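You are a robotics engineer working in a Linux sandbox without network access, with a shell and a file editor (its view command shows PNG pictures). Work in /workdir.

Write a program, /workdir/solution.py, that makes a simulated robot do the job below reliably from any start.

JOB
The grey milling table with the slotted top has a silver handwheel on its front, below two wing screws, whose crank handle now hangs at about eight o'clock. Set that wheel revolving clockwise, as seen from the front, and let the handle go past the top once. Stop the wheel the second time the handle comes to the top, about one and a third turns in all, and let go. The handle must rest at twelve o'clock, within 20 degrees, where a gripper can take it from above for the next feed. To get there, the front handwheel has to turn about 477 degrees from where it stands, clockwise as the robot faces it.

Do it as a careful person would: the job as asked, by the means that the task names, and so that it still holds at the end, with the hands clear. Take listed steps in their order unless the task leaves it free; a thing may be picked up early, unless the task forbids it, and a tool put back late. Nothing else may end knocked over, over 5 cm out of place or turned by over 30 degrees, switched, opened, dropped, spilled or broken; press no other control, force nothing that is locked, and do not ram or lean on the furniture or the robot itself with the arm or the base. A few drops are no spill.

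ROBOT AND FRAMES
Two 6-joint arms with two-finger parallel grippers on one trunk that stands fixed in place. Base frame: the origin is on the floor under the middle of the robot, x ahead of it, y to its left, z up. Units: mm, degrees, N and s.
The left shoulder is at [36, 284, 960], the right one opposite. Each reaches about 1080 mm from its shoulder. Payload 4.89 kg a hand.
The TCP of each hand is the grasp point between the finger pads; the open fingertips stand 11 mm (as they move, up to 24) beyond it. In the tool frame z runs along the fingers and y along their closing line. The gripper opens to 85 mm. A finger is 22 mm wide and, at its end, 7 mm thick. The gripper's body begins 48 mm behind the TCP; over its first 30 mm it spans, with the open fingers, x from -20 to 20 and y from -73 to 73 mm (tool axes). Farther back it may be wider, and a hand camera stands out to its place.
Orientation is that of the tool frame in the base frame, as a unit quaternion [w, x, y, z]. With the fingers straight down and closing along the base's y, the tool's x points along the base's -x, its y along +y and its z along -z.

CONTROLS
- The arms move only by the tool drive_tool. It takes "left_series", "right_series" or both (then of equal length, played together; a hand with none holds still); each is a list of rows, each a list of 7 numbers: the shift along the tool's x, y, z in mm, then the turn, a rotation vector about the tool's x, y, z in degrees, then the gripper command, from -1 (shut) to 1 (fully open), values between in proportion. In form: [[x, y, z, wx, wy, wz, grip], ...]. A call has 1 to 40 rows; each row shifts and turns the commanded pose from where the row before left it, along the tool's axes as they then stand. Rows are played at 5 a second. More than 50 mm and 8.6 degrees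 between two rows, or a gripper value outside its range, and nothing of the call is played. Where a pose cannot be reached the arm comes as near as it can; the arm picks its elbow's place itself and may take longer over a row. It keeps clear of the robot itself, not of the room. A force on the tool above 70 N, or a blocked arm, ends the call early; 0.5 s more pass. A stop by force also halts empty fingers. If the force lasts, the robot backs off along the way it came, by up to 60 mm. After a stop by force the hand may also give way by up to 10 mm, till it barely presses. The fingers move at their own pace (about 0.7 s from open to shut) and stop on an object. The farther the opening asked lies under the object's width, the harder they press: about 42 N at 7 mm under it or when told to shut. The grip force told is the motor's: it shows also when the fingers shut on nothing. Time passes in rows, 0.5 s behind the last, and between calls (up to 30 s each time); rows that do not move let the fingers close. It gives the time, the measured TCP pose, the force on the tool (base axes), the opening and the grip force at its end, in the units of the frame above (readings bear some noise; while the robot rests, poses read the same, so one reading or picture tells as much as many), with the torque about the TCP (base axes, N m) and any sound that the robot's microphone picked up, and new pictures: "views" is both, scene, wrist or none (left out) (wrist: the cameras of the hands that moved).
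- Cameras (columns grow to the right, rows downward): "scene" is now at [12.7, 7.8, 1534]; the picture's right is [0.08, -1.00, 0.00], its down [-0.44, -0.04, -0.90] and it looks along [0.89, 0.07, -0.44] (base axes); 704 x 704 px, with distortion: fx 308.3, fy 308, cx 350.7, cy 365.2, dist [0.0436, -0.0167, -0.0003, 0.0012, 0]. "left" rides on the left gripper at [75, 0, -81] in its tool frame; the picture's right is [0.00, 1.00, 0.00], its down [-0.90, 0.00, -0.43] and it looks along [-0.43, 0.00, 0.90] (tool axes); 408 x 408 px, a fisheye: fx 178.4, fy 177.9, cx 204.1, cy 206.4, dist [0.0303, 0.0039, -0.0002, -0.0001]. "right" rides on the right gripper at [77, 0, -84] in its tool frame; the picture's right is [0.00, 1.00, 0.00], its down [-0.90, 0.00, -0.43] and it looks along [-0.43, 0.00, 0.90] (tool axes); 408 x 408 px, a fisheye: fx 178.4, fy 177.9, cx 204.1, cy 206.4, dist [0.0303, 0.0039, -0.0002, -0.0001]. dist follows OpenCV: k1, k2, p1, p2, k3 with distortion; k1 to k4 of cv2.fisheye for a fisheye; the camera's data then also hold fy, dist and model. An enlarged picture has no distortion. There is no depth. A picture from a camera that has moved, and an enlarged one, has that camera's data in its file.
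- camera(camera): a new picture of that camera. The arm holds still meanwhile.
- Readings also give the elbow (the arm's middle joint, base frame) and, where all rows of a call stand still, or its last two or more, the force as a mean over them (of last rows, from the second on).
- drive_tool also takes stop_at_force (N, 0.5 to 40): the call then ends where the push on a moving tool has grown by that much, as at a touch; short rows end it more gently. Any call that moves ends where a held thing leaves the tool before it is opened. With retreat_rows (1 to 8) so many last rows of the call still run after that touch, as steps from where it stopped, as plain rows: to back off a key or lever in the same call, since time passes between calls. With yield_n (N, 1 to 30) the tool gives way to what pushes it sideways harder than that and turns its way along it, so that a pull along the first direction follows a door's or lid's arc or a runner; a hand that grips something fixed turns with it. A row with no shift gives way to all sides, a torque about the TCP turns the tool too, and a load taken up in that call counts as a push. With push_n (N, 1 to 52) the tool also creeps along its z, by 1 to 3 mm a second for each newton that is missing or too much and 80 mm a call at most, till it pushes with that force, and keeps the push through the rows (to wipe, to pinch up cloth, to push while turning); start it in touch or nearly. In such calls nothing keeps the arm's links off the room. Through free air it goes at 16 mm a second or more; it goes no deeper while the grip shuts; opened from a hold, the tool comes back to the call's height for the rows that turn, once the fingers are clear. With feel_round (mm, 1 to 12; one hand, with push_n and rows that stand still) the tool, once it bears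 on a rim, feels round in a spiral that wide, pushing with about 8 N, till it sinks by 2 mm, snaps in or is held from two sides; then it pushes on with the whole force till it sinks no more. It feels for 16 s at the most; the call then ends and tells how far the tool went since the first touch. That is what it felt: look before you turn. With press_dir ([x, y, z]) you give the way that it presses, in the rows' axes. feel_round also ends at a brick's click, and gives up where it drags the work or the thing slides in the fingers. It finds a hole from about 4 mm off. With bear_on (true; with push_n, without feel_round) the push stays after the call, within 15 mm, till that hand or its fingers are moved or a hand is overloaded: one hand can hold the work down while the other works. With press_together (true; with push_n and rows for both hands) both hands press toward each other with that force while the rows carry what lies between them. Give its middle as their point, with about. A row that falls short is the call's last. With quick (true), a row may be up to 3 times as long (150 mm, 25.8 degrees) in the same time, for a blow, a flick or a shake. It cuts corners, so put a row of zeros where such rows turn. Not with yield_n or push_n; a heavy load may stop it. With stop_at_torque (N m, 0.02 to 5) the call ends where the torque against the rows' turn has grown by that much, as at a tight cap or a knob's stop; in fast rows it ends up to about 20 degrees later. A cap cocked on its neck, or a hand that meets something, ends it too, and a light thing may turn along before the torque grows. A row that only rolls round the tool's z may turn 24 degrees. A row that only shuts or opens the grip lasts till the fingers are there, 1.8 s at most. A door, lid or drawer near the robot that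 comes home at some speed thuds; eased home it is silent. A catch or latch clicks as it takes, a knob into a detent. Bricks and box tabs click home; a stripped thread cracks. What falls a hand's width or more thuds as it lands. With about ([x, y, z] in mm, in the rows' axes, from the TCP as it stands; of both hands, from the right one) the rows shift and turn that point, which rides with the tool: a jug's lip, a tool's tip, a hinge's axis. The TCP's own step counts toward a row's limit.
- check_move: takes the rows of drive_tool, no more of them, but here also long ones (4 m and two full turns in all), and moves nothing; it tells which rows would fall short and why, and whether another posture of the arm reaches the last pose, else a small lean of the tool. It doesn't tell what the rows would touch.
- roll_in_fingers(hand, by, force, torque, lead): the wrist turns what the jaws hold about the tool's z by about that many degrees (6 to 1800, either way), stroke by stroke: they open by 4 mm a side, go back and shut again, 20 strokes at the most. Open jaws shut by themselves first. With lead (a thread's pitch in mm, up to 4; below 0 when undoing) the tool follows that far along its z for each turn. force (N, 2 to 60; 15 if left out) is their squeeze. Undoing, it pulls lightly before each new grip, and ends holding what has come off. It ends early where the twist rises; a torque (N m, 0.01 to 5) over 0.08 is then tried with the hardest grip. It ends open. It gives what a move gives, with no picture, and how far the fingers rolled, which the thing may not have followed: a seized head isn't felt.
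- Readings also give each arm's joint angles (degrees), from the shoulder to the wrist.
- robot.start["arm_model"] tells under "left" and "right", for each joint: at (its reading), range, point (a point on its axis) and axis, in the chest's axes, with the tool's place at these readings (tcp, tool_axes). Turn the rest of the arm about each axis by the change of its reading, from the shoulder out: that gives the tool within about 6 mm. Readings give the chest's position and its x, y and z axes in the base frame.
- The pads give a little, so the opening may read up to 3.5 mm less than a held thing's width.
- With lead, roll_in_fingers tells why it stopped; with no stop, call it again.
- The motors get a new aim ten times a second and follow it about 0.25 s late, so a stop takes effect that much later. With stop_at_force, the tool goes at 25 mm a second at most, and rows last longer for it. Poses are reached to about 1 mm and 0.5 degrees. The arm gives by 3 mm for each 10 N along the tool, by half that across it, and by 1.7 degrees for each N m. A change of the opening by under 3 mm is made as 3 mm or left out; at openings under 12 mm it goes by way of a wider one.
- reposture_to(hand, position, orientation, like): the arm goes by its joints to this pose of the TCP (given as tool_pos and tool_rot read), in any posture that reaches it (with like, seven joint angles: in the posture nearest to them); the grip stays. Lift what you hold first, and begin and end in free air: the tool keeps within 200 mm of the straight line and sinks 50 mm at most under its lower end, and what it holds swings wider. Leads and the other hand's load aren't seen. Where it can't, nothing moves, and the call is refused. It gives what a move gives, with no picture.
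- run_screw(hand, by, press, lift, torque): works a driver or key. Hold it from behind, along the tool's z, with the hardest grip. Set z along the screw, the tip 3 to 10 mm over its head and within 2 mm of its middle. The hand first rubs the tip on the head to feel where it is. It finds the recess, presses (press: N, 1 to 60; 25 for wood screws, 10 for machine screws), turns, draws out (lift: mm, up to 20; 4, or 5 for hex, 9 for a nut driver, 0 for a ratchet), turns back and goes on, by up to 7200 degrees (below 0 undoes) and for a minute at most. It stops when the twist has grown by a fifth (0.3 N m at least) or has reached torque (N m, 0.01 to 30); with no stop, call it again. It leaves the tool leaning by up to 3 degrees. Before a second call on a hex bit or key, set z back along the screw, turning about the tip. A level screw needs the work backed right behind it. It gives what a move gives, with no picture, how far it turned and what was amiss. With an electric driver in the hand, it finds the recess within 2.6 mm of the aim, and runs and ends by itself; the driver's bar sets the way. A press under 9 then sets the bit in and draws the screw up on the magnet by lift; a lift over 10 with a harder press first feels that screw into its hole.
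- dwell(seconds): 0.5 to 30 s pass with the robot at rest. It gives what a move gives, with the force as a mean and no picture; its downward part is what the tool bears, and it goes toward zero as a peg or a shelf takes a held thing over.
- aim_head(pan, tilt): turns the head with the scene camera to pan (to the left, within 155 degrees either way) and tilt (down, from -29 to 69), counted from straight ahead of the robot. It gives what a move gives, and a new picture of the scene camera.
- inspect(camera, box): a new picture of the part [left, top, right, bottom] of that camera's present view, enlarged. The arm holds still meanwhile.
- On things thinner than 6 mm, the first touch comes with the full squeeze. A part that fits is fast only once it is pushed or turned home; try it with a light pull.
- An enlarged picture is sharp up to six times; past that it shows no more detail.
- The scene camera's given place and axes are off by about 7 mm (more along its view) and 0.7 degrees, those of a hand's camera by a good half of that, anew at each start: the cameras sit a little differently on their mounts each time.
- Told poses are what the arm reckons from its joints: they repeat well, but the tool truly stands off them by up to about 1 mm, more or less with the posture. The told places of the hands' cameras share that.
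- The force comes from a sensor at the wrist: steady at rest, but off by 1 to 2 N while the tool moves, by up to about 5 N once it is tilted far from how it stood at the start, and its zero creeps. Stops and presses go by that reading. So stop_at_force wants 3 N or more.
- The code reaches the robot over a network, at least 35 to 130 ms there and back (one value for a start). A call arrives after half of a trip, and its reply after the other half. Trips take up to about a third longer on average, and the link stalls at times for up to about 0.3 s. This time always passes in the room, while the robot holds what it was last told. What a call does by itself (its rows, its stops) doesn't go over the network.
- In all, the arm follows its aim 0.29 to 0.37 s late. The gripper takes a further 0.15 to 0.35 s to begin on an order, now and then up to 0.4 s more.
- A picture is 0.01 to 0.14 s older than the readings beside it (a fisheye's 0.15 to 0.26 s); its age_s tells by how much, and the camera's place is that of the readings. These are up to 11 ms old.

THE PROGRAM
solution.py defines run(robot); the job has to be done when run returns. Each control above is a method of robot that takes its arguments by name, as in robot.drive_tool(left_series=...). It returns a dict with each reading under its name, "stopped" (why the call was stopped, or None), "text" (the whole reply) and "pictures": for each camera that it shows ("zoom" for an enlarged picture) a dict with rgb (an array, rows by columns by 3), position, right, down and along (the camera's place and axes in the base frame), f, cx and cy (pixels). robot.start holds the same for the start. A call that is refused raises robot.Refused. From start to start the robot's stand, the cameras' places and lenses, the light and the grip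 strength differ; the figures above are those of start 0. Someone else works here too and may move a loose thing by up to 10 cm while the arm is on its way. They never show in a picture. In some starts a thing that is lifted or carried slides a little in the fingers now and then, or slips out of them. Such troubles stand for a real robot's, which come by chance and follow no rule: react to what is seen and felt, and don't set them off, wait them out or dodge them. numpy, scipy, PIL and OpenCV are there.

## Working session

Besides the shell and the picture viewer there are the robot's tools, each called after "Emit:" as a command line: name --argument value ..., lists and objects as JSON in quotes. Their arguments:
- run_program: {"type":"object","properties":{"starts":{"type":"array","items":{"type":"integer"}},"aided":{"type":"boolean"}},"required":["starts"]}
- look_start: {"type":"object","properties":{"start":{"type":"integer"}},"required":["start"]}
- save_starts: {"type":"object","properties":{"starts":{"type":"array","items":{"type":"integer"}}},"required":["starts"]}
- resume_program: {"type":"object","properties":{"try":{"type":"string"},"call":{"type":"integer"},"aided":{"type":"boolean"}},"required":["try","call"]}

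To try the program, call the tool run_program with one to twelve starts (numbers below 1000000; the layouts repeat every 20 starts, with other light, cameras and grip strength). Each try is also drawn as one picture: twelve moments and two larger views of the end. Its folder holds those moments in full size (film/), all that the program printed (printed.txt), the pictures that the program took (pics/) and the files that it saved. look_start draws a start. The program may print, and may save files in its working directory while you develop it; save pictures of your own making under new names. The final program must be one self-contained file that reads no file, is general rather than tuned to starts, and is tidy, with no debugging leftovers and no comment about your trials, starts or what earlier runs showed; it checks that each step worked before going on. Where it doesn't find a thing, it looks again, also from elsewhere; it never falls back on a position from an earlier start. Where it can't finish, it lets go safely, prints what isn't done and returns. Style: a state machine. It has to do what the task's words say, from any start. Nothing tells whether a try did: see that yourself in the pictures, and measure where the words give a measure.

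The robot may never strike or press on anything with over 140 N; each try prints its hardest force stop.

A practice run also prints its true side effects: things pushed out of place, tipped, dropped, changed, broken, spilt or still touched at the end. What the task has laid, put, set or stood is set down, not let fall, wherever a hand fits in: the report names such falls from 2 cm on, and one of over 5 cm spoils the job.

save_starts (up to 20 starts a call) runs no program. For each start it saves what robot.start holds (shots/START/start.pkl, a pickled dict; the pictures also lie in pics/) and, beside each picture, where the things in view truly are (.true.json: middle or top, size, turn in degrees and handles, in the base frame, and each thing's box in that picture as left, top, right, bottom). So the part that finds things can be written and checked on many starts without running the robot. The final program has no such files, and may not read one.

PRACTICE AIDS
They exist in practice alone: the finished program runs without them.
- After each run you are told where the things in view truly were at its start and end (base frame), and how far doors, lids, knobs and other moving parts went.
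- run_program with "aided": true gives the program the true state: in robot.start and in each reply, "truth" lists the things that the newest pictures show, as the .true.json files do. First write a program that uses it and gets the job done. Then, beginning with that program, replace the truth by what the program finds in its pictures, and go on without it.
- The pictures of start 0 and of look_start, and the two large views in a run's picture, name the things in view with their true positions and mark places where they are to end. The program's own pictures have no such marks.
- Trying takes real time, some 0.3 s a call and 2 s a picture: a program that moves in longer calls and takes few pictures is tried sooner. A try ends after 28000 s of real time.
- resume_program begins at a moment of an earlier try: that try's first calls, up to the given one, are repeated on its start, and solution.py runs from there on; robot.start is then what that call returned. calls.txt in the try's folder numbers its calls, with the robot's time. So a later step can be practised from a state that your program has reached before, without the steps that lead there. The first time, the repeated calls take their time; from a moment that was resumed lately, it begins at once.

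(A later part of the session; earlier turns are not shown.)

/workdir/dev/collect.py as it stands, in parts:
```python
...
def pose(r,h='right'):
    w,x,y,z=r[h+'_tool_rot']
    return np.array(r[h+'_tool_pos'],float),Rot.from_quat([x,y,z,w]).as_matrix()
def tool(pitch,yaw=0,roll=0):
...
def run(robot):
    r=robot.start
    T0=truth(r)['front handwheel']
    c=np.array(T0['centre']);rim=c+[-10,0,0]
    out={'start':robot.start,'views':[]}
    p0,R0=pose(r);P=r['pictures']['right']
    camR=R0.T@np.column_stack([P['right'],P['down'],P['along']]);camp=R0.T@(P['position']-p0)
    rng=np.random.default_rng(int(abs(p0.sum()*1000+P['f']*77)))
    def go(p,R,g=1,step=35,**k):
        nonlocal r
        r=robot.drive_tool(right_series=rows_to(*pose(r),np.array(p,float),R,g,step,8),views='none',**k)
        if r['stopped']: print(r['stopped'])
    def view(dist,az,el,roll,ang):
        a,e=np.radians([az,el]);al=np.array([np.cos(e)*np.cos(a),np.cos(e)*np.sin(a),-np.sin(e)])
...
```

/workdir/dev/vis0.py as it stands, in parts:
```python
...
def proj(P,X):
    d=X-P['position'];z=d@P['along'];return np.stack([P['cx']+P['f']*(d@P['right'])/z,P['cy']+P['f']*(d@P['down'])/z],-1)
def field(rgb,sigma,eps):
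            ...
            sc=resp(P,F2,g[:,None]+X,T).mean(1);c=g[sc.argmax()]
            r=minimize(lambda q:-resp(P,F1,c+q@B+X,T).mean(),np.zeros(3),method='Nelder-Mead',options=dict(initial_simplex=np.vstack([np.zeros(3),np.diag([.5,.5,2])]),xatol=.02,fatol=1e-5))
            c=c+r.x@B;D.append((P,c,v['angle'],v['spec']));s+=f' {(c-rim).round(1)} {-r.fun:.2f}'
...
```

```bash
cd /workdir; cat > solution.py <<'E'
"""Crank the milling table's front handwheel clockwise until its handle is on top the second time.

The head camera finds the wheel by its green bearing block, a hand camera measures it by fitting
an edge model, and the hand takes the free-spinning handle and carries it round its circle.

Units are mm, degrees and N. The wheel's frame has its origin in the middle of the rim's face,
x along the shaft into the machine, y to the left and z up. The handle's angle counts clockwise
from twelve o'clock as seen from the front, and goes on counting past a full turn.
"""
from dataclasses import dataclass
from enum import Enum, auto

import cv2
import numpy as np
from scipy.ndimage import map_coordinates, maximum_filter
from scipy.optimize import minimize
from scipy.spatial.transform import Rotation

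# The job
ASKED_TURN = 477.0
ANGLE_TOLERANCE = 8.0

# The shape of the wheel, its handle and its bearing block
WHEEL_RINGS = [(0.0, 36.2), (0.0, 32.2), (6.0, 28.8), (6.0, 38.2), (5.6, 10.8)]  # (x, radius)
CRANK_RADIUS = 32.5
HANDLE_END_RINGS = [(-64.3, 3.2), (-63.1, 6.6)]
HANDLE_PROFILE = [(-58.0, 7.6), (-36.0, 7.9), (-22.0, 7.5), (-14.0, 6.6), (-4.0, 5.0)]
HANDLE_GAPS = (12.0, 19.0)
BLOCK_WIDTH = 107.0
BLOCK_MIDDLE = np.array([52.0, 0.0, 2.0])
BLOCK_EDGES = [
    ((61.2, -50.0, 20.0), (61.2, -25.0, 20.0)), ((61.2, 25.0, 20.0), (61.2, 50.0, 20.0)),
    ((45.2, -50.0, 17.6), (45.2, -30.0, 17.6)), ((45.2, 30.0, 17.6), (45.2, 50.0, 17.6)),
    ((47.0, -53.8, -13.0), (47.0, -53.8, 13.0)), ((47.0, 53.8, -13.0), (47.0, 53.8, 13.0)),
    ((48.0, -53.5, 18.8), (60.0, -53.5, 18.8)), ((48.0, 53.5, 18.8), (60.0, 53.5, 18.8)),
]

# Looking
HEAD_AIMS = [(0, 35), (-30, 35), (30, 35), (0, 55), (-60, 35), (60, 35), (0, 15)]  # (pan, tilt)
FIRST_LOOK = (0, 30, 0)  # the hand camera's (azimuth, elevation, roll) toward the wheel
LOOK_SETS = [
    [(25, 30, 35), (-15, 42, -35), (0, 16, 0)],
    [(30, 22, 20), (-20, 30, -25), (5, 40, 0)],
]
FIRST_DISTANCE = 300.0
LOOK_DISTANCE = 220.0
MIN_WHEEL_MATCH = 0.33
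MIN_HANDLE_MATCH = 0.25
MIN_HANDLE_LEAD = 0.08

# Moving
PARK = np.array([480.0, 380.0, 1160.0])  # for the left hand; mirrored for the right one
GRASP_LEAN = 25.0  # the fingers lean toward the wheel, so the hand's body stays clear of it
GRASP_X = -45.0  # the handle's thickest part
GRASP_DEPTH = 8.0  # the handle lies this far beyond the TCP, so the tips clear the bench
STANDOFF = 80.0
OPEN, AJAR, SHUT = 1.0, 0.2, -1.0
TOUCH_FORCE = 10.0
CRANK_FORCE = 25.0
ARM_STIFFNESS = 4.0  # N per mm, through the held handle
ROW_ARC = 8.0
STROKE_ARC = 160.0
MAX_SETBACKS = 6


class Setback(Exception):
    """A step did not work."""


def turn_about(axis, degrees):
    return Rotation.from_euler(axis, degrees, degrees=True).as_matrix()


def wrap(degrees):
    return (degrees + 180.0) % 360.0 - 180.0


def spoke(angle):
    """The direction from the hub to the handle, in the wheel's frame."""
    a = np.radians(angle)
    return np.array([0.0, -np.sin(a), np.cos(a)])


def fingers_down(lean=0.0, yaw=0.0):
    return turn_about("z", yaw) @ turn_about("y", -lean) @ np.diag([-1.0, 1.0, -1.0])


@dataclass
class Wheel:
    centre: np.ndarray
    yaw: float

    @property
    def axes(self):
        return turn_about("z", self.yaw)

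    def place(self, points):
        return self.centre + np.asarray(points) @ self.axes.T


# ---------------------------------------------------------------- edge model
# An outline is a pair of arrays: points on edges, and the edges' directions there.

def ring(x, radius, count, middle=np.zeros(3)):
    a = np.linspace(0.0, 2 * np.pi, count, endpoint=False)
    points = np.column_stack([np.full(count, x), radius * np.cos(a), radius * np.sin(a)])
    return points + middle, np.column_stack([np.zeros(count), -np.sin(a), np.cos(a)])


def line(start, end):
    step = np.subtract(end, start)
    length = np.linalg.norm(step)
    points = np.linspace(start, end, int(length / 3) + 1)
    return points, np.tile(step / length, (len(points), 1))


def join(outlines):
    return tuple(np.vstack(part) for part in zip(*outlines))


RINGS = join([ring(x, radius, int(1.5 * radius)) for x, radius in WHEEL_RINGS])
RINGS_AND_BLOCK = join([RINGS] + [line(*ends) for ends in BLOCK_EDGES])


def handle_outline(angle, eye):
    """The handle's end rings and its two flanks as seen from eye, all in the wheel's frame."""
    foot = CRANK_RADIUS * spoke(angle)
    parts = [ring(x, radius, 14, foot) for x, radius in HANDLE_END_RINGS]
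    stations, radii = np.transpose(HANDLE_PROFILE)
    x = np.linspace(stations[0], stations[-1], 20)
    radius = np.interp(x, stations, radii)
    _, dy, dz = eye - foot
    grazing = np.arccos(np.minimum(radius / np.hypot(dy, dz), 1.0))
    for side in (-1, 1):
        a = np.arctan2(dz, dy) + side * grazing
        flank = foot + np.column_stack([x, radius * np.cos(a), radius * np.sin(a)])
        along = np.gradient(flank, axis=0)
        parts.append((flank, along / np.linalg.norm(along, axis=1, keepdims=True)))
    return join(parts)


# ---------------------------------------------------------------- pictures

def camera_axes(picture):
    return np.column_stack([picture["right"], picture["down"], picture["along"]])


def edge_field(rgb, sigma, floor):
    """Per pixel, the edge's doubled direction as a vector: of length near 1 on a clear edge."""
    image = cv2.GaussianBlur(np.log(rgb.astype(np.float32) + 12.0), (0, 0), sigma)
    gx = cv2.Sobel(image, cv2.CV_32F, 1, 0) * sigma / 8
    gy = cv2.Sobel(image, cv2.CV_32F, 0, 1) * sigma / 8
    xx, yy, xy = (gx * gx).mean(2), (gy * gy).mean(2), (gx * gy).mean(2)
    strength = xx + yy + floor ** 2
    return (yy - xx) / strength, -2 * xy / strength


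def green_patches(rgb, smallest):
    """Boxes (left, top, right, bottom) round the green patches, the largest first."""
    red, green, blue = cv2.split(cv2.GaussianBlur(rgb.astype(np.float32), (0, 0), 0.7))
    mask = ((green - np.maximum(red, blue)) > 0.12 * green + 2).astype(np.uint8)
    mask = cv2.morphologyEx(mask, cv2.MORPH_CLOSE, np.ones((3, 21), np.uint8))
    stats = cv2.connectedComponentsWithStats(mask)[2][1:]
    stats = sorted((s for s in stats if s[4] >= smallest), key=lambda s: -s[4])
    return [np.array([x, y, x + w, y + h], float) for x, y, w, h, _ in stats]


class View:
    """An enlarged picture, ready for fitting a wheel that is expected near a given point."""

    def __init__(self, picture, near):
        self.eye = np.asarray(picture["position"], float)
        self.axes = camera_axes(picture)
        self.focal = picture["f"]
        self.middle = np.array([picture["cx"], picture["cy"]])
        self.distance = np.linalg.norm(near - self.eye)
        pixels_per_mm = self.focal / self.distance
        self.coarse = edge_field(picture["rgb"], max(0.9 * pixels_per_mm, 1.2), 0.03)
        self.fine = edge_field(picture["rgb"], max(0.45 * pixels_per_mm, 0.9), 0.05)

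    def project(self, points):
        local = (points - self.eye) @ self.axes
        return self.middle + self.focal * local[..., :2] / local[..., 2:]

    def match(self, wheel, outline, field, shifts=np.zeros(3)):
        """How well the picture's edges follow the outline (-1 to 1), for each shift of it."""
        points = wheel.place(outline[0])
        run = self.project(points + outline[1] @ wheel.axes.T) - self.project(points)
        doubled = 2 * np.arctan2(run[:, 1], run[:, 0])
        pixels = self.project(points + shifts[..., None, :])
        cos, sin = (map_coordinates(f, [pixels[..., 1], pixels[..., 0]], order=1) for f in field)
        return (cos * np.cos(doubled) + sin * np.sin(doubled)).mean(-1)

    def sight_axes(self, point):
        """Two directions across the line of sight to the point, and the one along it."""
        along = (point - self.eye) / np.linalg.norm(point - self.eye)
        across = np.cross(self.axes[:, 1], along)
        across /= np.linalg.norm(across)
        return np.array([across, np.cross(along, across), along])

    def fit_wheel(self, guess, across, along):
        """The wheel within so many mm of the guess across and along the view, and its match."""
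        sight = self.sight_axes(guess.centre)
        sideways = np.arange(-across, across + 0.1, 1.5)
        depths = np.arange(-along, along + 0.1, 0.025 * self.distance)
        grid = np.stack(np.meshgrid(depths, sideways, sideways, indexing="ij")[::-1], -1) @ sight
        scores = np.array([self.match(guess, RINGS, self.coarse, layer) for layer in grid])
        peaks = scores == maximum_filter(scores, 3)
        shifts = grid[peaks][np.argsort(-scores[peaks])[:4]]
        fits = [self.refine(guess.centre + shift, guess.yaw, sight) for shift in shifts]
        return max(fits, key=lambda fit: fit[1])

    def refine(self, centre, yaw, sight):
        yaw = max(yaw + np.arange(-24.0, 24.1, 1.5),
                  key=lambda y: self.match(Wheel(centre, y), RINGS_AND_BLOCK, self.coarse))
        steps = np.diag([0.6, 0.6, 0.01 * self.distance, 1.0])

        def wheel_at(q):
            return Wheel(centre + q[:3] @ sight, yaw + q[3])

        best = np.zeros(4)
        for field in (self.coarse, self.fine):
            result = minimize(
                lambda q: -self.match(wheel_at(q), RINGS_AND_BLOCK, field), best,
                method="Nelder-Mead",
                options={"initial_simplex": np.vstack([best, best + steps]),
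                         "xatol": 0.05, "fatol": 1e-4})
            best = result.x
        return wheel_at(best), -result.fun

    def handle_matches(self, wheel, angles):
        eye = (self.eye - wheel.centre) @ wheel.axes
        return np.array([self.match(wheel, handle_outline(a, eye), self.fine) for a in angles])


def wheel_at_block(picture):
    """The wheel in front of the green block in an enlarged head picture, or None."""
    patches = green_patches(picture["rgb"], 400)
    if not patches:
        return None
    left, top, right, bottom = patches[0]
    ray = np.array([(left + right) / 2 - picture["cx"], (top + bottom) / 2 - picture["cy"],
                    picture["f"]])
    block = picture["position"] + camera_axes(picture) @ ray * BLOCK_WIDTH / (right - left)
    guess = Wheel(block - BLOCK_MIDDLE, 0.0)
    view = View(picture, guess.centre)
    wheel, match = view.fit_wheel(guess, 30.0, 0.15 * view.distance)
    return wheel if match >= MIN_WHEEL_MATCH else None


def merge_sightings(sightings):
    """The wheel from (view, wheel) pairs, the camera's offset, and how far the views disagree.

    The camera sits a little off its told place. That offset turns with the camera while the
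    wheel stays put, so views in different orientations tell the two apart.
    """
    rows = [np.hstack([np.eye(3), view.axes]) for view, _ in sightings]
    seen = np.concatenate([wheel.centre for _, wheel in sightings])
    offset_prior = np.hstack([np.zeros((3, 3)), np.diag([0.15, 0.15, 0.08])])
    solution = np.linalg.lstsq(np.vstack(rows + [offset_prior]),
                               np.concatenate([seen, np.zeros(3)]), rcond=None)[0]
    disagreement = np.abs(np.vstack(rows) @ solution - seen).max()
    yaw = np.median([wheel.yaw for _, wheel in sightings])
    return Wheel(solution[:3], yaw), solution[3:], disagreement


def handle_angle(sightings):
    """The angle at which the handle shows in all the views, or None where that is unclear."""
    angles = np.arange(-180.0, 180.0, 1.0)
    scores = np.mean([view.handle_matches(wheel, angles) for view, wheel in sightings], axis=0)
    best = scores.argmax()
    rival = scores[np.abs(wrap(angles - angles[best])) > 12].max()
    clear = scores[best] >= MIN_HANDLE_MATCH and scores[best] - rival >= MIN_HANDLE_LEAD
    return angles[best] if clear else None


# ---------------------------------------------------------------- arm

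class Arm:
    """One arm with its hand camera, driven in the base frame."""

    def __init__(self, robot, side):
        self.robot, self.side = robot, side
        self.reading = robot.start
        self.grip = OPEN
        self.lens = robot.start["pictures"][side]
        self.camera_place = (self.lens["position"] - self.position) @ self.axes
        self.camera_turn = self.axes.T @ camera_axes(self.lens)

    def read(self, name):
        return self.reading[f"{self.side}_{name}"]

    @property
    def position(self):
        return np.array(self.read("tool_pos"), float)

    @property
    def axes(self):
        return Rotation.from_quat(np.roll(self.read("tool_rot"), -1)).as_matrix()

    @property
    def force(self):
        """The mean force over the last call's closing rest, else its last force."""
        mean = self.reading.get(f"{self.side}_mean force")
        return np.array(self.read("contact_force") if mean is None else mean, float)

    def play(self, steps, rest=0, **options):
        """Play steps (shift and turn in tool axes), then rows at rest; tells why it stopped."""
        rows = [[*map(float, step), self.grip] for step in [*steps, *np.zeros((rest, 6))]]
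        self.reading = self.robot.drive_tool(
            **{f"{self.side}_series": rows}, views="none", **options)
        return self.reading["stopped"]

    def set_grip(self, grip):
        self.grip = grip
        self.play([], rest=1)

    def move(self, position, axes, pace=30.0, **options):
        """Go straight to a pose at so many mm a row, and see that the hand got there."""
        shift, start = position - self.position, self.axes
        turn = Rotation.from_matrix(start.T @ axes).as_rotvec(degrees=True)
        count = int(max(np.linalg.norm(shift) / pace, np.linalg.norm(turn) / 7.0)) + 1
        steps = []
        for i in range(count):
            now = start @ Rotation.from_rotvec(turn * i / count, degrees=True).as_matrix()
            steps.append(np.concatenate([shift @ now, turn]) / count)
        stopped = self.play(steps, rest=2, **options)
        if stopped or np.linalg.norm(position - self.position) > 6.0:
            raise Setback(f"the {self.side} hand fell short of its place ({stopped})")

    def park(self):
        self.grip = OPEN
        self.move(PARK * [1, 1 if self.side == "left" else -1, 1], fingers_down())

    def face(self, wheel, look, distance):
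        """Point the hand camera at the wheel, from the given side and distance."""
        azimuth, elevation, roll = look
        if self.side == "left":
            azimuth, roll = -azimuth, -roll
        level = np.array([[0.0, 0.0, 1.0], [1.0, 0.0, 0.0], [0.0, 1.0, 0.0]])
        camera = (turn_about("z", wheel.yaw + azimuth) @ turn_about("y", elevation)
                  @ level @ turn_about("z", roll))
        axes = camera @ self.camera_turn.T
        eye = wheel.place([-15.0, 0.0, 0.0]) - distance * camera[:, 2]
        self.grip = OPEN
        self.move(eye - axes @ self.camera_place, axes)

    def view(self, point, radius):
        """An enlarged picture from the hand camera of what lies within a radius of the point."""
        x, y, z = ((point - self.position) @ self.axes - self.camera_place) @ self.camera_turn
        lens = self.lens
        middle = np.array([lens["cx"], lens["cy"]]) + lens["f"] * np.arctan2([x, y], z)
        half = lens["f"] * np.arctan2(radius, z)
        return View(enlarge(self.robot, self.side, lens, middle, half), point)


def enlarge(robot, camera, picture, middle, half):
    """A new, enlarged picture of a square of the camera's view."""
    size = np.array(picture["rgb"].shape[1::-1])
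    middle = np.clip(middle, half, size - half)
    box = [int(round(edge)) for edge in (*(middle - half), *(middle + half))]
    return robot.inspect(camera=camera, box=box)["pictures"]["zoom"]


# ---------------------------------------------------------------- state machine

class State(Enum):
    FIND = auto()
    MEASURE = auto()
    GRASP = auto()
    CRANK = auto()
    RELEASE = auto()
    RECOVER = auto()
    FINISH = auto()
    END = auto()


class Job:
    """Each state is a method that checks its own outcome and names the next state."""

    def __init__(self, robot):
        self.robot = robot
        self.arms = {side: Arm(robot, side) for side in ("left", "right")}
        self.arm = self.arms["right"]
        self.wheel = None
        self.camera_offset = np.zeros(3)
        self.first_angle = self.angle = self.goal = None
        self.at_handle = False  # the fingers are at or round the handle
        self.hub = None  # the middle of the TCP's circle while it holds the handle
        self.aim = None  # the TCP's commanded place while it holds the handle
        self.free_force = np.zeros(3)
        self.setbacks = self.grasps = 0
        self.done = False

    def run(self):
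        states = {State.FIND: self.find, State.MEASURE: self.measure, State.GRASP: self.grasp,
                  State.CRANK: self.crank, State.RELEASE: self.release,
                  State.RECOVER: self.recover, State.FINISH: self.finish}
        state = State.FIND
        while state is not State.END:
            try:
                state = states[state]()
            except (Setback, self.robot.Refused) as trouble:
                print(f"{state.name}: {trouble}")
                self.setbacks += 1
                state = State.RECOVER if self.setbacks <= MAX_SETBACKS else State.FINISH

    def find(self):
        """Clear the head's view and look round for the wheel on its green block."""
        for arm in self.arms.values():
            arm.park()
        first = self.setbacks % len(HEAD_AIMS)
        for pan, tilt in HEAD_AIMS[first:] + HEAD_AIMS[:first]:
            scene = self.robot.aim_head(pan=pan, tilt=tilt)["pictures"]["scene"]
            for box in green_patches(scene["rgb"], 30)[:4]:
                middle, half = (box[:2] + box[2:]) / 2, max(58.0, box[2] - box[0])
                wheel = wheel_at_block(enlarge(self.robot, "scene", scene, middle, half))
                if wheel is not None:
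                    self.arm = self.arms["left" if wheel.centre[1] > 0 else "right"]
                    self.arm.face(wheel, FIRST_LOOK, FIRST_DISTANCE)
                    _, self.wheel = self.sight(wheel, across=45.0, along=75.0)
                    return State.MEASURE
        raise Setback("the handwheel is not in sight")

    def sight(self, guess, across=15.0, along=22.0):
        view = self.arm.view(guess.place([-15.0, 0.0, 0.0]), 62.0 + across)
        wheel, match = view.fit_wheel(guess, across, along)
        if match < MIN_WHEEL_MATCH:
            raise Setback("the hand camera does not see the wheel where it was")
        return view, wheel

    def measure(self):
        """Measure the wheel and its handle from three sides; finish if the handle is home."""
        sightings = []
        for look in LOOK_SETS[self.setbacks % len(LOOK_SETS)]:
            self.arm.face(self.wheel, look, LOOK_DISTANCE)
            sightings.append(self.sight(self.wheel))
        wheel, offset, disagreement = merge_sightings(sightings)
        if disagreement > 4.0:
            raise Setback("the views of the wheel disagree")
        seen = handle_angle(sightings)
        if seen is None:
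            raise Setback("the handle does not show clearly")
        self.wheel, self.camera_offset = wheel, offset
        if self.goal is None:
            self.set_goal(seen)
        self.angle += wrap(seen - self.angle)
        self.done = abs(self.goal - self.angle) <= ANGLE_TOLERANCE
        return State.FINISH if self.done else State.GRASP

    def set_goal(self, angle):
        """Aim at the top that the asked turn leads to, leaning a little toward that turn."""
        self.first_angle = self.angle = angle
        beyond_top = wrap(angle + ASKED_TURN)
        self.goal = angle + ASKED_TURN - beyond_top + np.clip(beyond_top / 2, -4.0, 4.0)

    def grasp(self):
        """Come down on the handle from above and shut the fingers on its sides."""
        if self.grasps > MAX_SETBACKS:
            return State.FINISH
        self.grasps += 1
        arm, wheel = self.arm, self.wheel
        axes = fingers_down(GRASP_LEAN, wheel.yaw)
        handle = wheel.place([GRASP_X, 0.0, 0.0] + CRANK_RADIUS * spoke(self.angle))
        target = handle - GRASP_DEPTH * axes[:, 2]
        arm.move(target - STANDOFF * axes[:, 2], axes, pace=20.0)
        view, seen = self.sight(wheel)
        if np.linalg.norm(seen.centre - view.axes @ self.camera_offset - wheel.centre) > 8.0:
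            raise Setback("the wheel is no longer where it was measured")
        arm.set_grip(AJAR)
        self.at_handle = True
        arm.move(target, axes, pace=5.0, stop_at_force=TOUCH_FORCE)
        self.free_force, self.aim = arm.force, arm.position
        arm.set_grip(SHUT)
        self.check_hold()
        self.hub = arm.position - CRANK_RADIUS * wheel.axes @ spoke(self.angle)
        return State.CRANK

    def check_hold(self):
        if not HANDLE_GAPS[0] <= self.arm.read("finger_gap") <= HANDLE_GAPS[1]:
            raise Setback("the handle is not between the fingers")

    def crank(self):
        """Carry the handle one stroke along its circle, and centre the circle by feel."""
        arm, wheel_axes = self.arm, self.wheel.axes
        remaining = self.goal - self.angle
        arc = remaining / np.ceil(abs(remaining) / STROKE_ARC)
        angles = self.angle + np.linspace(0.0, arc, int(abs(arc) / ROW_ARC) + 2)[1:]
        path = [self.aim] + [self.hub + CRANK_RADIUS * wheel_axes @ spoke(a) for a in angles]
        shifts = np.diff(path, axis=0) @ fingers_down(GRASP_LEAN, self.wheel.yaw)
        stopped = arm.play(np.hstack([shifts, np.zeros_like(shifts)]), rest=2,
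                           stop_at_force=CRANK_FORCE)
        _, y, z = (arm.position - self.hub) @ wheel_axes
        halfway = self.angle + arc / 2
        self.angle = halfway + wrap(np.degrees(np.arctan2(-y, z)) - halfway)
        self.aim = path[-1]
        self.check_hold()
        if stopped or abs(angles[-1] - self.angle) > 10.0:
            raise Setback(f"the wheel did not follow the whole stroke ({stopped})")
        if np.isclose(angles[-1], self.goal):
            return State.RELEASE
        outward = wheel_axes @ spoke(self.angle)
        pull = (arm.force - self.free_force) @ outward
        self.hub = self.hub + outward * np.clip(pull / ARM_STIFFNESS, -3.0, 3.0)
        return State.CRANK

    def release(self):
        self.let_go()
        return State.MEASURE

    def let_go(self):
        """Open the fingers, see that they did, and draw them off the handle."""
        if not self.at_handle:
            return
        arm = self.arm
        arm.set_grip(AJAR)
        if arm.read("finger_gap") < 2 * HANDLE_GAPS[1]:
            arm.set_grip(OPEN)
        if arm.read("finger_gap") < 2 * HANDLE_GAPS[1]:
            raise Setback("the fingers do not open")
        arm.move(arm.position - STANDOFF * arm.axes[:, 2], arm.axes, pace=12.0)
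        self.at_handle = False

    def recover(self):
        """Let go and start again from the search; the turn made so far stays counted."""
        self.let_go()
        return State.FIND

    def finish(self):
        try:
            self.let_go()
            self.arm.park()
        except (Setback, self.robot.Refused) as trouble:
            print(f"The hand is not back at its parking place: {trouble}")
        if self.done:
            print(f"Done: the wheel turned {self.angle - self.first_angle:.0f} degrees clockwise; "
                  f"its handle rests {wrap(self.angle):+.0f} degrees from twelve o'clock.")
        elif self.goal is None:
            print("Not done: the handwheel could not be found and measured, and was not turned.")
        else:
            print(f"Not done: the handle was not seen at its goal; "
                  f"about {self.goal - self.angle:.0f} degrees clockwise remain.")
        return State.END


def run(robot):
    Job(robot).run()
E
cat > dev/test_vis.py <<'E'
import sys,glob,pickle,json,time;sys.path.insert(0,'.')
import numpy as np, solution as S
np.set_printoptions(precision=1,suppress=True,linewidth=200)
rng=np.random.default_rng(0)
print('green rank in start pictures')
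L=[]
for s in range(20):
    d=pickle.load(open(f'shots/{s}/start.pkl','rb'));t=json.load(open(f'shots/{s}/pics/000_scene.true.json'))
    b=[x for x in t['things'] if x['name']=='front handwheel'][0]['box'];c=np.array([b[0]+b[2],b[1]+b[3]-18])/2
    P=S.green_patches(d['pictures']['scene']['rgb'],30)
    L.append(([i for i,p in enumerate(P) if np.linalg.norm((p[:2]+p[2:])/2-c)<15],len(P)))
print(L)
for f in sorted(glob.glob('runs/00[56]_start*/out.pkl')):
    o=pickle.load(open(f,'rb'));rim=o['c']+[-10,0,0];t0=time.time()
    w=S.wheel_at_block(o['zoom']);v=S.View(o['zoom'],w.centre)
    print(f[9:16],'scene',w.centre-rim,round(w.yaw,1),round(v.match(w,S.RINGS_AND_BLOCK,v.fine),2),round(time.time()-t0,1),'s')
    for V in (o['views'][:3],o['views'][3:]):
        si=[];ms=[]
        for v in V:
            g=S.Wheel(rim+rng.uniform(-4,4,3),rng.uniform(-5,5));vw=S.View(v['pic'],g.centre)
            w,m=vw.fit_wheel(g,15,22);si.append((vw,w));ms.append(round(float(m),2))
        w,off,dis=S.merge_sightings(si)
        A=np.arange(-180,180.);sc=np.mean([a.handle_matches(b,A) for a,b in si],0);b=sc.argmax()
        print('   err',w.centre-rim,'yaw',np.array([x.yaw for _,x in si]),'off',off,'dis %.1f'%dis,ms,'ang err %.1f'%S.wrap(A[b]-V[0]['angle']),'sc %.2f rival %.2f'%(sc[b],sc[np.abs(S.wrap(A-A[b]))>12].max()))
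E
python3 dev/test_vis.py
```

```text
green rank in start pictures
[([0], 1), ([0], 2), ([0], 2), ([0], 2), ([0], 1), ([0], 1), ([0], 2), ([0], 1), ([0], 1), ([0], 2), ([0], 2), ([0], 2), ([0], 1), ([0], 1), ([0], 1), ([0], 3), ([0], 2), ([0], 1), ([0], 1), ([0], 1)]
start21 scene [ 3.3 -2.4  4.9] -0.2 0.57 0.7 s
   err [3.2 1.  0.3] yaw [0.4 0.1 0.5] off [-0.9  1.3  1.5] dis 0.8 [0.6, 0.62, 0.62] ang err -0.3 sc 0.49 rival 0.11
   err [2.5 0.1 0.9] yaw [ 0.6 -0.   0.4] off [-1.2  0.8  2.5] dis 0.4 [0.59, 0.56, 0.54] ang err -0.6 sc 0.37 rival 0.16
start22 scene [-7.6  6.  -8.1] 0.6 0.57 0.8 s
   err [ 1.  -1.6 -0.6] yaw [ 0.1 -0.2  0.3] off [ 0.9  3.2 -1. ] dis 0.7 [0.61, 0.62, 0.63] ang err -0.3 sc 0.47 rival 0.10
   err [ 0.3  1.5 -0.3] yaw [ 0.5 -0.2  0.2] off [-2.2  2.8 -0.6] dis 0.7 [0.6, 0.59, 0.6] ang err 0.2 sc 0.46 rival 0.15
start23 scene [ 4.7  7.6 -3. ] -0.1 0.57 0.7 s
   err [1.1 1.1 1.1] yaw [-0.  -0.6  0.2] off [-1.5 -0.5  8. ] dis 1.2 [0.58, 0.61, 0.63] ang err -0.3 sc 0.46 rival 0.12
   err [0.7 0.8 0.5] yaw [ 0.2 -0.3 -0.2] off [-2.  -0.1  7.6] dis 0.2 [0.6, 0.62, 0.6] ang err -0.5 sc 0.63 rival 0.13
start24 scene [13.5  8.8 -1.6] 0.8 0.56 0.7 s
   err [ 0.1 -0.3  0.1] yaw [0.  0.1 0.1] off [1.1 2.2 1.1] dis 1.0 [0.58, 0.59, 0.61] ang err 0.7 sc 0.45 rival 0.10
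   err [-0.2  0.6  0.6] yaw [ 0.4  0.2 -0.3] off [-0.3  1.8  1.4] dis 0.2 [0.57, 0.57, 0.56] ang err 0.1 sc 0.49 rival 0.18
start25 scene [  1.  -11.  -15.5] -1.2 0.58 0.7 s
   err [ 3.7 -3.8 -0.4] yaw [ 4.6 -0.1  0.1] off [  3.   -3.1 -11.4] dis 1.4 [0.46, 0.63, 0.61] ang err 0.7 sc 0.33 rival 0.11
   err [0.4 0.5 0.3] yaw [0.  0.1 0.5] off [-1.1 -2.3 -7.2] dis 0.6 [0.54, 0.61, 0.5] ang err -0.2 sc 0.34 rival 0.14
start26 scene [13.6  1.9 -5.9] -0.8 0.57 0.7 s
   err [ 0.6  1.5 -1.2] yaw [-0.2 -0.1 -0.1] off [-0.2  0.1  5.2] dis 0.6 [0.58, 0.58, 0.57] ang err 0.7 sc 0.45 rival 0.11
   err [ 1.  -0.3 -0.8] yaw [ 0.2 -0.1  0. ] off [ 0.9 -0.6  5. ] dis 0.4 [0.52, 0.56, 0.51] ang err -0.1 sc 0.32 rival 0.17
start27 scene [ 4.3 -4.7 -6.9] -0.7 0.58 0.7 s
   err [-1.  -0.1 -0.8] yaw [0.1 0.4 0.3] off [ 2.2  0.1 10.8] dis 0.7 [0.57, 0.58, 0.59] ang err -0.3 sc 0.44 rival 0.10
   err [ 0.5  0.3 -0.7] yaw [0.5 0.1 0.3] off [ 1.8 -1.5  9.3] dis 0.5 [0.5, 0.56, 0.49] ang err -0.6 sc 0.49 rival 0.17
start28 scene [18.  -0.6  2.2] -0.6 0.56 0.7 s
   err [ 0.5  1.3 -0.4] yaw [ 0.1 -0.4  0.3] off [-2.  -2.6 13. ] dis 0.9 [0.6, 0.63, 0.65] ang err -0.3 sc 0.47 rival 0.11
   err [-1.1  0.7 -1.5] yaw [ 0.5 -0.   0.2] off [-1.9 -1.2 13.6] dis 0.2 [0.55, 0.62, 0.52] ang err -0.5 sc 0.52 rival 0.16
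start29 scene [11.9  2.   0.2] -0.4 0.57 0.7 s
   err [-1.3  0.4 -2.1] yaw [-0.3 -0.2  0. ] off [-1.8  3.8 -6.1] dis 1.0 [0.6, 0.6, 0.62] ang err -0.3 sc 0.49 rival 0.10
   err [-0.1  0.8  0.1] yaw [ 0.1 -0.2 -0.4] off [-2.5  1.5 -6.4] dis 0.5 [0.53, 0.58, 0.52] ang err -0.3 sc 0.51 rival 0.14
start30 scene [15.  -0.9  3.3] 0.2 0.58 0.7 s
   err [-0.2  0.9 -0.4] yaw [0.5 0.3 0.2] off [ 3.1  2.  -0.4] dis 0.3 [0.6, 0.61, 0.62] ang err 0.7 sc 0.51 rival 0.09
   err [ 4.5 -3.6 -1.1] yaw [0.3 0.  4.9] off [ 7.1  0.4 -6. ] dis 1.7 [0.55, 0.6, 0.41] ang err 0.4 sc 0.22 rival 0.14
```

```bash
cd /workdir; python3 - <<'E'
s=open('solution.py').read()
a=s.index("    def refine(self, centre, yaw, sight):");b=s.index("    def handle_matches")
s=s[:a]+'''    def refine(self, wheel, sight):
        """Settle the rings, then turn the wheel till its block fits, then settle both."""
        wheel = self.settle(wheel, sight, RINGS, self.coarse)
        for _ in range(2):
            turned = [Wheel(wheel.centre, wheel.yaw + turn) for turn in np.arange(-24.0, 24.1, 0.75)]
            wheel = max(turned, key=lambda w: self.match(w, RINGS_AND_BLOCK, self.fine))
            wheel = self.settle(wheel, sight, RINGS_AND_BLOCK, self.fine)
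        return wheel, self.match(wheel, RINGS_AND_BLOCK, self.fine)

    def settle(self, wheel, sight, outline, field):
        """The nearest place and yaw at which the outline matches best."""
        def moved(q):
            return Wheel(wheel.centre + q[:3] @ sight, wheel.yaw + q[3])

        simplex = np.vstack([np.zeros(4), np.diag([0.6, 0.6, 0.01 * self.distance, 1.0])])
        best = minimize(lambda q: -self.match(moved(q), outline, field), simplex[0],
                        method="Nelder-Mead",
                        options={"initial_simplex": simplex, "xatol": 0.05, "fatol": 1e-4})
        return moved(best.x)

'''+s[b:]
s=s.replace("self.refine(guess.centre + shift, guess.yaw, sight)","self.refine(Wheel(guess.centre + shift, guess.yaw), sight)")
open('solution.py','w').write(s)
E
cat > dev/test_vis2.py <<'E'
import sys,glob,pickle,json,time;sys.path.insert(0,'.')
import numpy as np, solution as S
np.set_printoptions(precision=2,suppress=True,linewidth=200)
rng=np.random.default_rng(1)
E=[];M=[];H=[];Y=[];W=[];t0=time.time()
for f in sorted(glob.glob('runs/00[56]_start*/out.pkl')):
    o=pickle.load(open(f,'rb'));rim=o['c']+[-10,0,0]
    for V in (o['views'][:3],o['views'][3:]):
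      for rep in range(3):
        si=[]
        for v in V:
            g=S.Wheel(rim+rng.uniform(-4,4,3),rng.uniform(-6,6));vw=S.View(v['pic'],g.centre)
            w,m=vw.fit_wheel(g,15,22);si.append((vw,w));M.append(m);Y.append(w.yaw)
        w,off,dis=S.merge_sightings(si);E.append([*(w.centre-rim),dis])
      A=np.arange(-180,180.);row=[]
      per={k:np.array([[a.match(b,S.handle_outline(x,(a.eye-b.centre)@b.axes),getattr(a,k)) for x in A] for a,b in si]).mean(0) for k in('fine','coarse')}
      for sc in (per['fine'],per['coarse'],(per['fine']+per['coarse'])/2):
        b=sc.argmax();row+=[S.wrap(A[b]-V[0]['angle']),sc[b],sc[b]-sc[np.abs(S.wrap(A-A[b]))>12].max()]
      H.append(row)
      g=S.Wheel(rim+rng.uniform(-25,25,3),rng.uniform(-12,12));vw=S.View(V[0]['pic'],g.centre);w,m=vw.fit_wheel(g,45,75);W.append([np.linalg.norm(w.centre-si[0][1].centre),m])
E=np.array(E);H=np.array(H)
print('err mean',E.mean(0),'max',np.abs(E).max(0),'match min',np.sort(M)[:5],'yaw max',np.sort(np.abs(Y))[-4:])
print('H min',H.min(0));print('H max',H.max(0));print('wide',np.max(W,0),np.min(W,0),time.time()-t0)
# pictures without the wheel
N=[]
for f in sorted(glob.glob('runs/00[56]_start*/out.pkl')):
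    o=pickle.load(open(f,'rb'));rim=o['c']+[-10,0,0]
    for d in ([0,110,0],[0,-110,0],[60,0,110],[-30,-60,-110]):
        g=S.Wheel(rim+d,0.);vw=S.View(o['zoom'],g.centre);N.append(vw.fit_wheel(g,25,100)[1])
print('false matches',np.sort(N)[-5:])
E
python3 dev/test_vis2.py
```

```text
err mean [ 0.87  0.17 -0.35  0.77] max [5.44 5.38 2.14 2.54] match min [0.37 0.38 0.39 0.39 0.41] yaw max [4.9  4.97 4.97 5.32]
H min [-0.6   0.19  0.02 -0.9   0.33  0.03 -0.8   0.26  0.03]
H max [0.7  0.52 0.42 0.7  0.59 0.4  0.7  0.56 0.42]
wide [24.26  0.61] [0.   0.35] 102.27830958366394
false matches [0.13 0.13 0.14 0.16 0.16]
```

```bash
cd /workdir; cat > dev/dbg.py <<'E'
import sys,glob,pickle,json,time;sys.path.insert(0,'.')
import numpy as np, solution as S
np.set_printoptions(precision=2,suppress=True,linewidth=200)
for f in sorted(glob.glob('runs/00[56]_start*/out.pkl')):
    o=pickle.load(open(f,'rb'));rim=o['c']+[-10,0,0]
    for i,v in enumerate(o['views']):
        vw=S.View(v['pic'],rim);out=[vw.fit_wheel(S.Wheel(rim,y),15,22) for y in (-6,-3,0,3,6)]
        ms=np.array([m for _,m in out])
        if ms.min()<ms.max()-0.04:
            b=out[ms.argmax()][0];w=out[ms.argmin()][0]
            print(f[9:16],i,ms,'bad-good',vw.sight_axes(rim)@(w.centre-b.centre),round(w.yaw,1),'rings coarse good/bad %.2f %.2f'%(vw.match(b,S.RINGS,vw.coarse),vw.match(w,S.RINGS,vw.coarse)),'fine %.2f %.2f'%(vw.match(b,S.RINGS,vw.fine),vw.match(w,S.RINGS,vw.fine)),'all coarse %.2f %.2f'%(vw.match(b,S.RINGS_AND_BLOCK,vw.coarse),vw.match(w,S.RINGS_AND_BLOCK,vw.coarse)))
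E
python3 dev/dbg.py
```

```text
start21 0 [0.4  0.6  0.6  0.6  0.47] bad-good [ 0.36  1.01 -2.06] -5.2 rings coarse good/bad 0.65 0.61 fine 0.56 0.40 all coarse 0.69 0.58
start21 5 [0.54 0.54 0.54 0.54 0.41] bad-good [-1.48  1.51 -5.1 ] 5.2 rings coarse good/bad 0.56 0.50 fine 0.50 0.40 all coarse 0.61 0.51
start22 0 [0.61 0.61 0.61 0.46 0.61] bad-good [-1.39  1.34 -5.53] 4.5 rings coarse good/bad 0.64 0.59 fine 0.58 0.46 all coarse 0.68 0.57
start22 3 [0.42 0.6  0.6  0.6  0.6 ] bad-good [ 1.73  1.47 -7.65] -4.0 rings coarse good/bad 0.66 0.58 fine 0.55 0.44 all coarse 0.71 0.57
start23 5 [0.59 0.59 0.59 0.59 0.45] bad-good [-1.56  1.45 -5.98] 4.9 rings coarse good/bad 0.66 0.59 fine 0.57 0.45 all coarse 0.69 0.58
start24 0 [0.58 0.58 0.58 0.58 0.45] bad-good [-1.49  1.18 -5.35] 4.7 rings coarse good/bad 0.63 0.58 fine 0.55 0.45 all coarse 0.67 0.57
start25 0 [0.58 0.58 0.58 0.58 0.46] bad-good [-1.34  1.17 -4.97] 4.6 rings coarse good/bad 0.63 0.61 fine 0.55 0.46 all coarse 0.66 0.59
start25 5 [0.5  0.5  0.5  0.5  0.38] bad-good [-1.14  1.04 -4.39] 4.6 rings coarse good/bad 0.52 0.49 fine 0.46 0.35 all coarse 0.57 0.50
start26 2 [0.44 0.57 0.57 0.57 0.57] bad-good [ 1.42  1.33 -6.63] -4.2 rings coarse good/bad 0.63 0.60 fine 0.52 0.46 all coarse 0.69 0.58
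start27 4 [0.56 0.56 0.56 0.56 0.38] bad-good [-2.61 -0.75  3.3 ] 11.9 rings coarse good/bad 0.68 0.65 fine 0.55 0.45 all coarse 0.69 0.57
start27 5 [0.49 0.49 0.49 0.49 0.38] bad-good [-1.36  1.23 -6.7 ] 4.8 rings coarse good/bad 0.52 0.51 fine 0.43 0.36 all coarse 0.58 0.52
start28 0 [0.61 0.61 0.61 0.61 0.47] bad-good [-1.29  1.16 -5.35] 3.6 rings coarse good/bad 0.63 0.62 fine 0.57 0.49 all coarse 0.67 0.59
start28 4 [0.62 0.62 0.62 0.62 0.42] bad-good [-2.16 -0.87  4.26] 8.3 rings coarse good/bad 0.70 0.66 fine 0.60 0.49 all coarse 0.70 0.57
start28 5 [0.32 0.52 0.52 0.52 0.52] bad-good [ 0.4   1.57 -4.84] -6.8 rings coarse good/bad 0.53 0.46 fine 0.47 0.32 all coarse 0.59 0.46
start29 3 [0.38 0.53 0.53 0.53 0.53] bad-good [-1.49  1.31  9.92] -0.8 rings coarse good/bad 0.57 0.46 fine 0.47 0.32 all coarse 0.64 0.50
start30 0 [0.39 0.6  0.6  0.45 0.45] bad-good [-0.22  1.4   0.77] -5.2 rings coarse good/bad 0.63 0.56 fine 0.58 0.40 all coarse 0.66 0.54
start30 5 [0.52 0.52 0.52 0.52 0.41] bad-good [-1.58  1.23 -4.99] 4.9 rings coarse good/bad 0.55 0.51 fine 0.48 0.39 all coarse 0.60 0.51
```

```bash
cd /workdir; python3 - <<'E'
s=open('solution.py').read()
a=s.index("    def fit_wheel(self");b=s.index("    def settle(")
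s=s[:a]+'''    def fit_wheel(self, guess, across, along):
        """The wheel within so many mm of the guess across and along the view, and its match.

        The rings alone give the place roughly; with the block, every yaw is then tried there.
        """
        sight = self.sight_axes(guess.centre)
        rough, _ = self.scan(guess, sight, RINGS, across, 1.5, along)
        trials = [self.scan(Wheel(rough.centre, guess.yaw + turn), sight, RINGS_AND_BLOCK,
                            5.0, 1.0, 0.05 * self.distance)
                  for turn in np.arange(-20.0, 20.1, 2.0)]
        fits = []
        for wheel, _ in sorted(trials, key=lambda trial: -trial[1])[:3]:
            for field in (self.coarse, self.fine):
                wheel = self.settle(wheel, sight, RINGS_AND_BLOCK, field)
            fits.append((wheel, self.match(wheel, RINGS_AND_BLOCK, self.fine)))
        return max(fits, key=lambda fit: fit[1])

    def scan(self, wheel, sight, outline, across, step, along):
        """The best place on a grid round the wheel, and its match."""
        sideways = np.linspace(-across, across, 2 * round(across / step) + 1)
        depths = np.linspace(-along, along, 2 * round(along / (0.025 * self.distance)) + 1)
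        grid = np.stack(np.meshgrid(depths, sideways, sideways, indexing="ij")[::-1], -1) @ sight
        scores = np.array([self.match(wheel, outline, self.coarse, layer) for layer in grid])
        best = np.unravel_index(scores.argmax(), scores.shape)
        return Wheel(wheel.centre + grid[best], wheel.yaw), scores[best]

'''+s[b:]
s=s.replace("from scipy.ndimage import map_coordinates, maximum_filter","from scipy.ndimage import map_coordinates")
open('solution.py','w').write(s)
E
python3 dev/dbg.py; python3 dev/test_vis2.py
```

```text
err mean [ 0.4   0.59 -0.27  0.59] max [3.26 1.62 2.17 1.16] match min [0.49 0.49 0.49 0.5  0.5 ] yaw max [0.64 0.74 0.74 0.74]
H min [-0.6   0.32  0.15 -0.9   0.47  0.17 -0.6   0.39  0.16]
H max [0.7  0.64 0.5  0.7  0.66 0.48 0.7  0.65 0.49]
wide [0.11 0.61] [0.01 0.5 ] 162.08752703666687
false matches [0.15 0.16 0.16 0.16 0.18]
```

```bash
cd /workdir; python3 - <<'E'
s=open('solution.py').read()
s=s.replace('''        return np.array([self.match(wheel, handle_outline(a, eye), self.fine) for a in angles])
''','''        outlines = [handle_outline(angle, eye) for angle in angles]
        return np.mean([[self.match(wheel, outline, field) for outline in outlines]
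                        for field in (self.coarse, self.fine)], axis=0)
''')
s=s.replace("MIN_WHEEL_MATCH = 0.33","MIN_WHEEL_MATCH = 0.35").replace("MIN_HANDLE_MATCH = 0.25","MIN_HANDLE_MATCH = 0.27")
open('dev/main.py','w').write(s)
E
cat > dev/tail.py <<'E'


np.set_printoptions(precision=1,suppress=True,linewidth=200)
_LOG=open('log.txt','w')
def _p(*a): print(*a,file=_LOG,flush=True)
_play=Arm.play
def _lp(self,steps,rest=0,**o):
    s=_play(self,steps,rest,**o)
    _p('play',self.side,len(steps),self.reading['clock'],self.position,'F',self.force,'gap',self.read('finger_gap'),s)
    return s
Arm.play=_lp
_fit=View.fit_wheel
def _lf(self,*a):
    w,m=_fit(self,*a);_p('  fit',w.centre,'yaw %.1f match %.2f'%(w.yaw,m));return w,m
View.fit_wheel=_lf
def _wrap(name):
    f=getattr(Job,name)
    def g(self):
        n=f(self);_p('==',name,'->',n.name,self.wheel,'off',self.camera_offset,'angle',self.angle,'goal',self.goal,'hub',self.hub);return n
    setattr(Job,name,g)
for _n in ('find','measure','grasp','crank','release','recover'): _wrap(_n)
E
cat dev/main.py dev/tail.py > solution.py
```

```text
(no output)
```

Emit:
run_program --starts '[28]'

```text
start 28: the program ran to its end; ended at 67 s after 29 calls; force stops 0; side effects: none; picture: runs/007_start28/film.png
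truly, at the start (base frame, mm): front handwheel middle [797.0, -89.0, 946.0], turned to -0.1 degrees (shut 0.0, open 360.0); front handwheel grip middle [754.0, -58.0, 934.0], turned to 0.0 degrees (shut 0.0, open 360.0); flange nut middle [789.0, 300.0, 890.0], turned 77.0 degrees; right wing screw middle [864.0, -141.0, 981.0], turned to 0.0 degrees (shut 0.0, open 180.0); short clamp bolt middle [792.0, 316.0, 891.0], turned 77.0 degrees; digital caliper middle [811.0, 253.0, 884.0], turned -156.0 degrees; short bolt's clamp plate middle [810.0, 332.0, 892.0], slid to 11.0 (shut 0.0, open 66.0); left wing screw middle [864.0, -50.0, 981.0], turned to 0.0 degrees (shut 0.0, open 180.0); flange nut middle [870.0, 198.0, 895.0], turned -70.0 degrees; long bolt's clamp plate middle [880.0, 201.0, 898.0], slid to 31.5 (shut 0.0, open 76.0); long clamp bolt middle [877.0, 200.0, 896.0], turned -70.0 degrees; long board middle [888.0, -146.0, 897.0], turned -90.0 degrees; caliper slider middle [886.0, 275.0, 889.0], slid to 0.0 (shut 0.0, open 150.0); small plastic bag middle [856.0, 441.0, 883.0]; spanner middle [928.0, 334.0, 884.0], turned -22.0 degrees; slotted table middle [965.0, -111.0, 995.0], slid to -0.0 (shut -95.0, open 115.0)
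truly, at the end (base frame, mm): front handwheel middle [797.0, -88.0, 946.0], turned to 471.8 degrees (shut 0.0, open 360.0); short clamp bolt middle [792.0, 316.0, 891.0], turned 77.0 degrees; flange nut middle [789.0, 300.0, 890.0], turned 77.0 degrees; short bolt's clamp plate middle [810.0, 332.0, 892.0], slid to 11.0 (shut 0.0, open 66.0); front handwheel grip middle [754.0, -89.0, 979.0], turned to 469.7 degrees (shut 0.0, open 360.0)
truly, parts that move: front handwheel turns from 0 (shut) to 360 (open) degrees: -0.1 at the start, -0.1 to 471.8 on the way, 471.8 at the end; front handwheel grip turns from 0 (shut) to 360 (open) degrees: 0 at the start, 0 to 471.8 on the way, 469.7 at the end; right wing screw turns from 0 (shut) to 180 (open) degrees: 0 at the start, 0 to 0 on the way, 0 at the end; short bolt's clamp plate slides from 0 (shut) to 66 (open) mm: 11 at the start, 11 to 11 on the way, 11 at the end; left wing screw turns from 0 (shut) to 180 (open) degrees: 0 at the start, 0 to 0 on the way, 0 at the end; long bolt's clamp plate slides from 0 (shut) to 76 (open) mm: 31.5 at the start, 31.5 to 32 on the way, 32 at the end; caliper slider slides from 0 (shut) to 150 (open) mm: 0 at the start, 0 to 0 on the way, 0 at the end; slotted table slides from -95 (shut) to 115 (open) mm: -0 at the start, -0 to -0 on the way, -0 at the end
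Done: the wheel turned 472 degrees clockwise; its handle rests +0 degrees from twelve o'clock.
```

```bash
cd /workdir; cut -c1-200 runs/007_start28/log.txt
```

```text
play left 7 2.6 [ 480.   380.  1159.7] F [0.1 0.6 0.2] gap 85.2 None
play right 8 5.3 [ 480.1 -379.6 1160.9] F [-0.3 -0.3  0.4] gap 85.2 None
  fit [804.7 -92.4 949.6] yaw -0.7 match 0.58
play right 12 11.3 [ 639.3  -90.6 1073.9] F [-0.3 -0.1 -0.4] gap 85.2 None
  fit [798.2 -90.5 936.9] yaw -0.1 match 0.63
== find -> MEASURE Wheel(centre=array([798.2, -90.5, 936.9]), yaw=np.float64(-0.09329322726182027)) off [0. 0. 0.] angle None goal None hub None
play right 5 15.8 [ 714.6 -143.  1016.7] F [-1.5  0.8 -0.1] gap 85.2 None
  fit [796.3 -84.4 936.5] yaw 0.1 match 0.63
play right 9 19.4 [ 725.1  -54.7 1032.1] F [ 0.2 -1.6 -0.3] gap 85.2 None
  fit [794.5 -93.3 936. ] yaw 0.2 match 0.62
play right 6 22.3 [684.7 -90.9 999.5] F [-0.9 -0.  -0.3] gap 85.2 None
  fit [798.2 -89.9 939.6] yaw -0.2 match 0.64
== measure -> GRASP Wheel(centre=array([787. , -88.4, 945. ]), yaw=np.float64(0.08748332045556384)) off [-1.6 -2.1 12.5] angle -112.0 goal 362.5 hub None
play right 4 25.2 [ 704.6  -58.6 1013. ] F [-0.5 -0.3 -0.9] gap 85.2 None
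  fit [795.9 -90.7 935.4] yaw 0.2 match 0.65
play right 0 27.4 [ 704.6  -58.6 1013. ] F [-0.3 -0.5 -0.6] gap 51.2 None
play right 17 31.9 [737.8 -58.5 939.9] F [-0.  -0.1 -0.3] gap 51.2 None
play right 0 33.7 [737.8 -58.5 939.9] F [-0.1 -0.1 -0.1] gap 15.5 None
== grasp -> CRANK Wheel(centre=array([787. , -88.4, 945. ]), yaw=np.float64(0.08748332045556384)) off [-1.6 -2.1 12.5] angle -112.0 goal 362.5 hub [737.8 -88.6 952.1]
play right 20 38.9 [ 737.9 -111.1  975.8] F [-0.7  2.8  0.7] gap 15.5 None
== crank -> CRANK Wheel(centre=array([787. , -88.4, 945. ]), yaw=np.float64(0.08748332045556384)) off [-1.6 -2.1 12.5] angle 43.43915030138153 goal 362.5 hub [737.8 -88.4 951.8]
play right 20 44.1 [737.8 -76.1 922.3] F [-4.1 -4.1  0.3] gap 15.5 None
== crank -> CRANK Wheel(centre=array([787. , -88.4, 945. ]), yaw=np.float64(0.08748332045556384)) off [-1.6 -2.1 12.5] angle 202.6247668424121 goal 362.5 hub [737.8 -88.6 952.3]
play right 20 49.2 [738.1 -88.6 984.7] F [-1.1  2.5 -5.2] gap 15.5 None
== crank -> RELEASE Wheel(centre=array([787. , -88.4, 945. ]), yaw=np.float64(0.08748332045556384)) off [-1.6 -2.1 12.5] angle 359.97849724436713 goal 362.5 hub [737.8 -88.6 952.3]
play right 0 50.8 [738.6 -89.9 984.8] F [-0.8  0.8 -1.7] gap 50.8 None
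play right 7 53.4 [ 705.   -89.3 1057.5] F [-0.4 -0.1 -0.3] gap 50.8 None
== release -> MEASURE Wheel(centre=array([787. , -88.4, 945. ]), yaw=np.float64(0.08748332045556384)) off [-1.6 -2.1 12.5] angle 359.97849724436713 goal 362.5 hub [737.8 -88.6 952.3]
play right 5 55.5 [ 704.1 -141.6 1024.6] F [-1.4  1.3 -0.1] gap 84.8 None
  fit [796.1 -84.4 936.6] yaw -0.1 match 0.55
play right 9 59.1 [ 713.   -53.2 1040. ] F [ 0.7 -1.3 -0.2] gap 84.8 None
  fit [794.8 -93.3 936.3] yaw 0.4 match 0.55
play right 6 62.2 [ 673.4  -88.5 1008. ] F [-1.  -0.1 -0.6] gap 84.8 None
  fit [799.  -89.8 939.4] yaw -0.2 match 0.61
== measure -> FINISH Wheel(centre=array([788.3, -88.5, 945.3]), yaw=np.float64(-0.08983304526248886)) off [-1.4 -2.8 11.9] angle 360.0 goal 362.5 hub [737.8 -88.6 952.3]
play right 13 66.9 [ 479.6 -379.8 1159.5] F [-0.8 -0.2  0.1] gap 84.8 None
```

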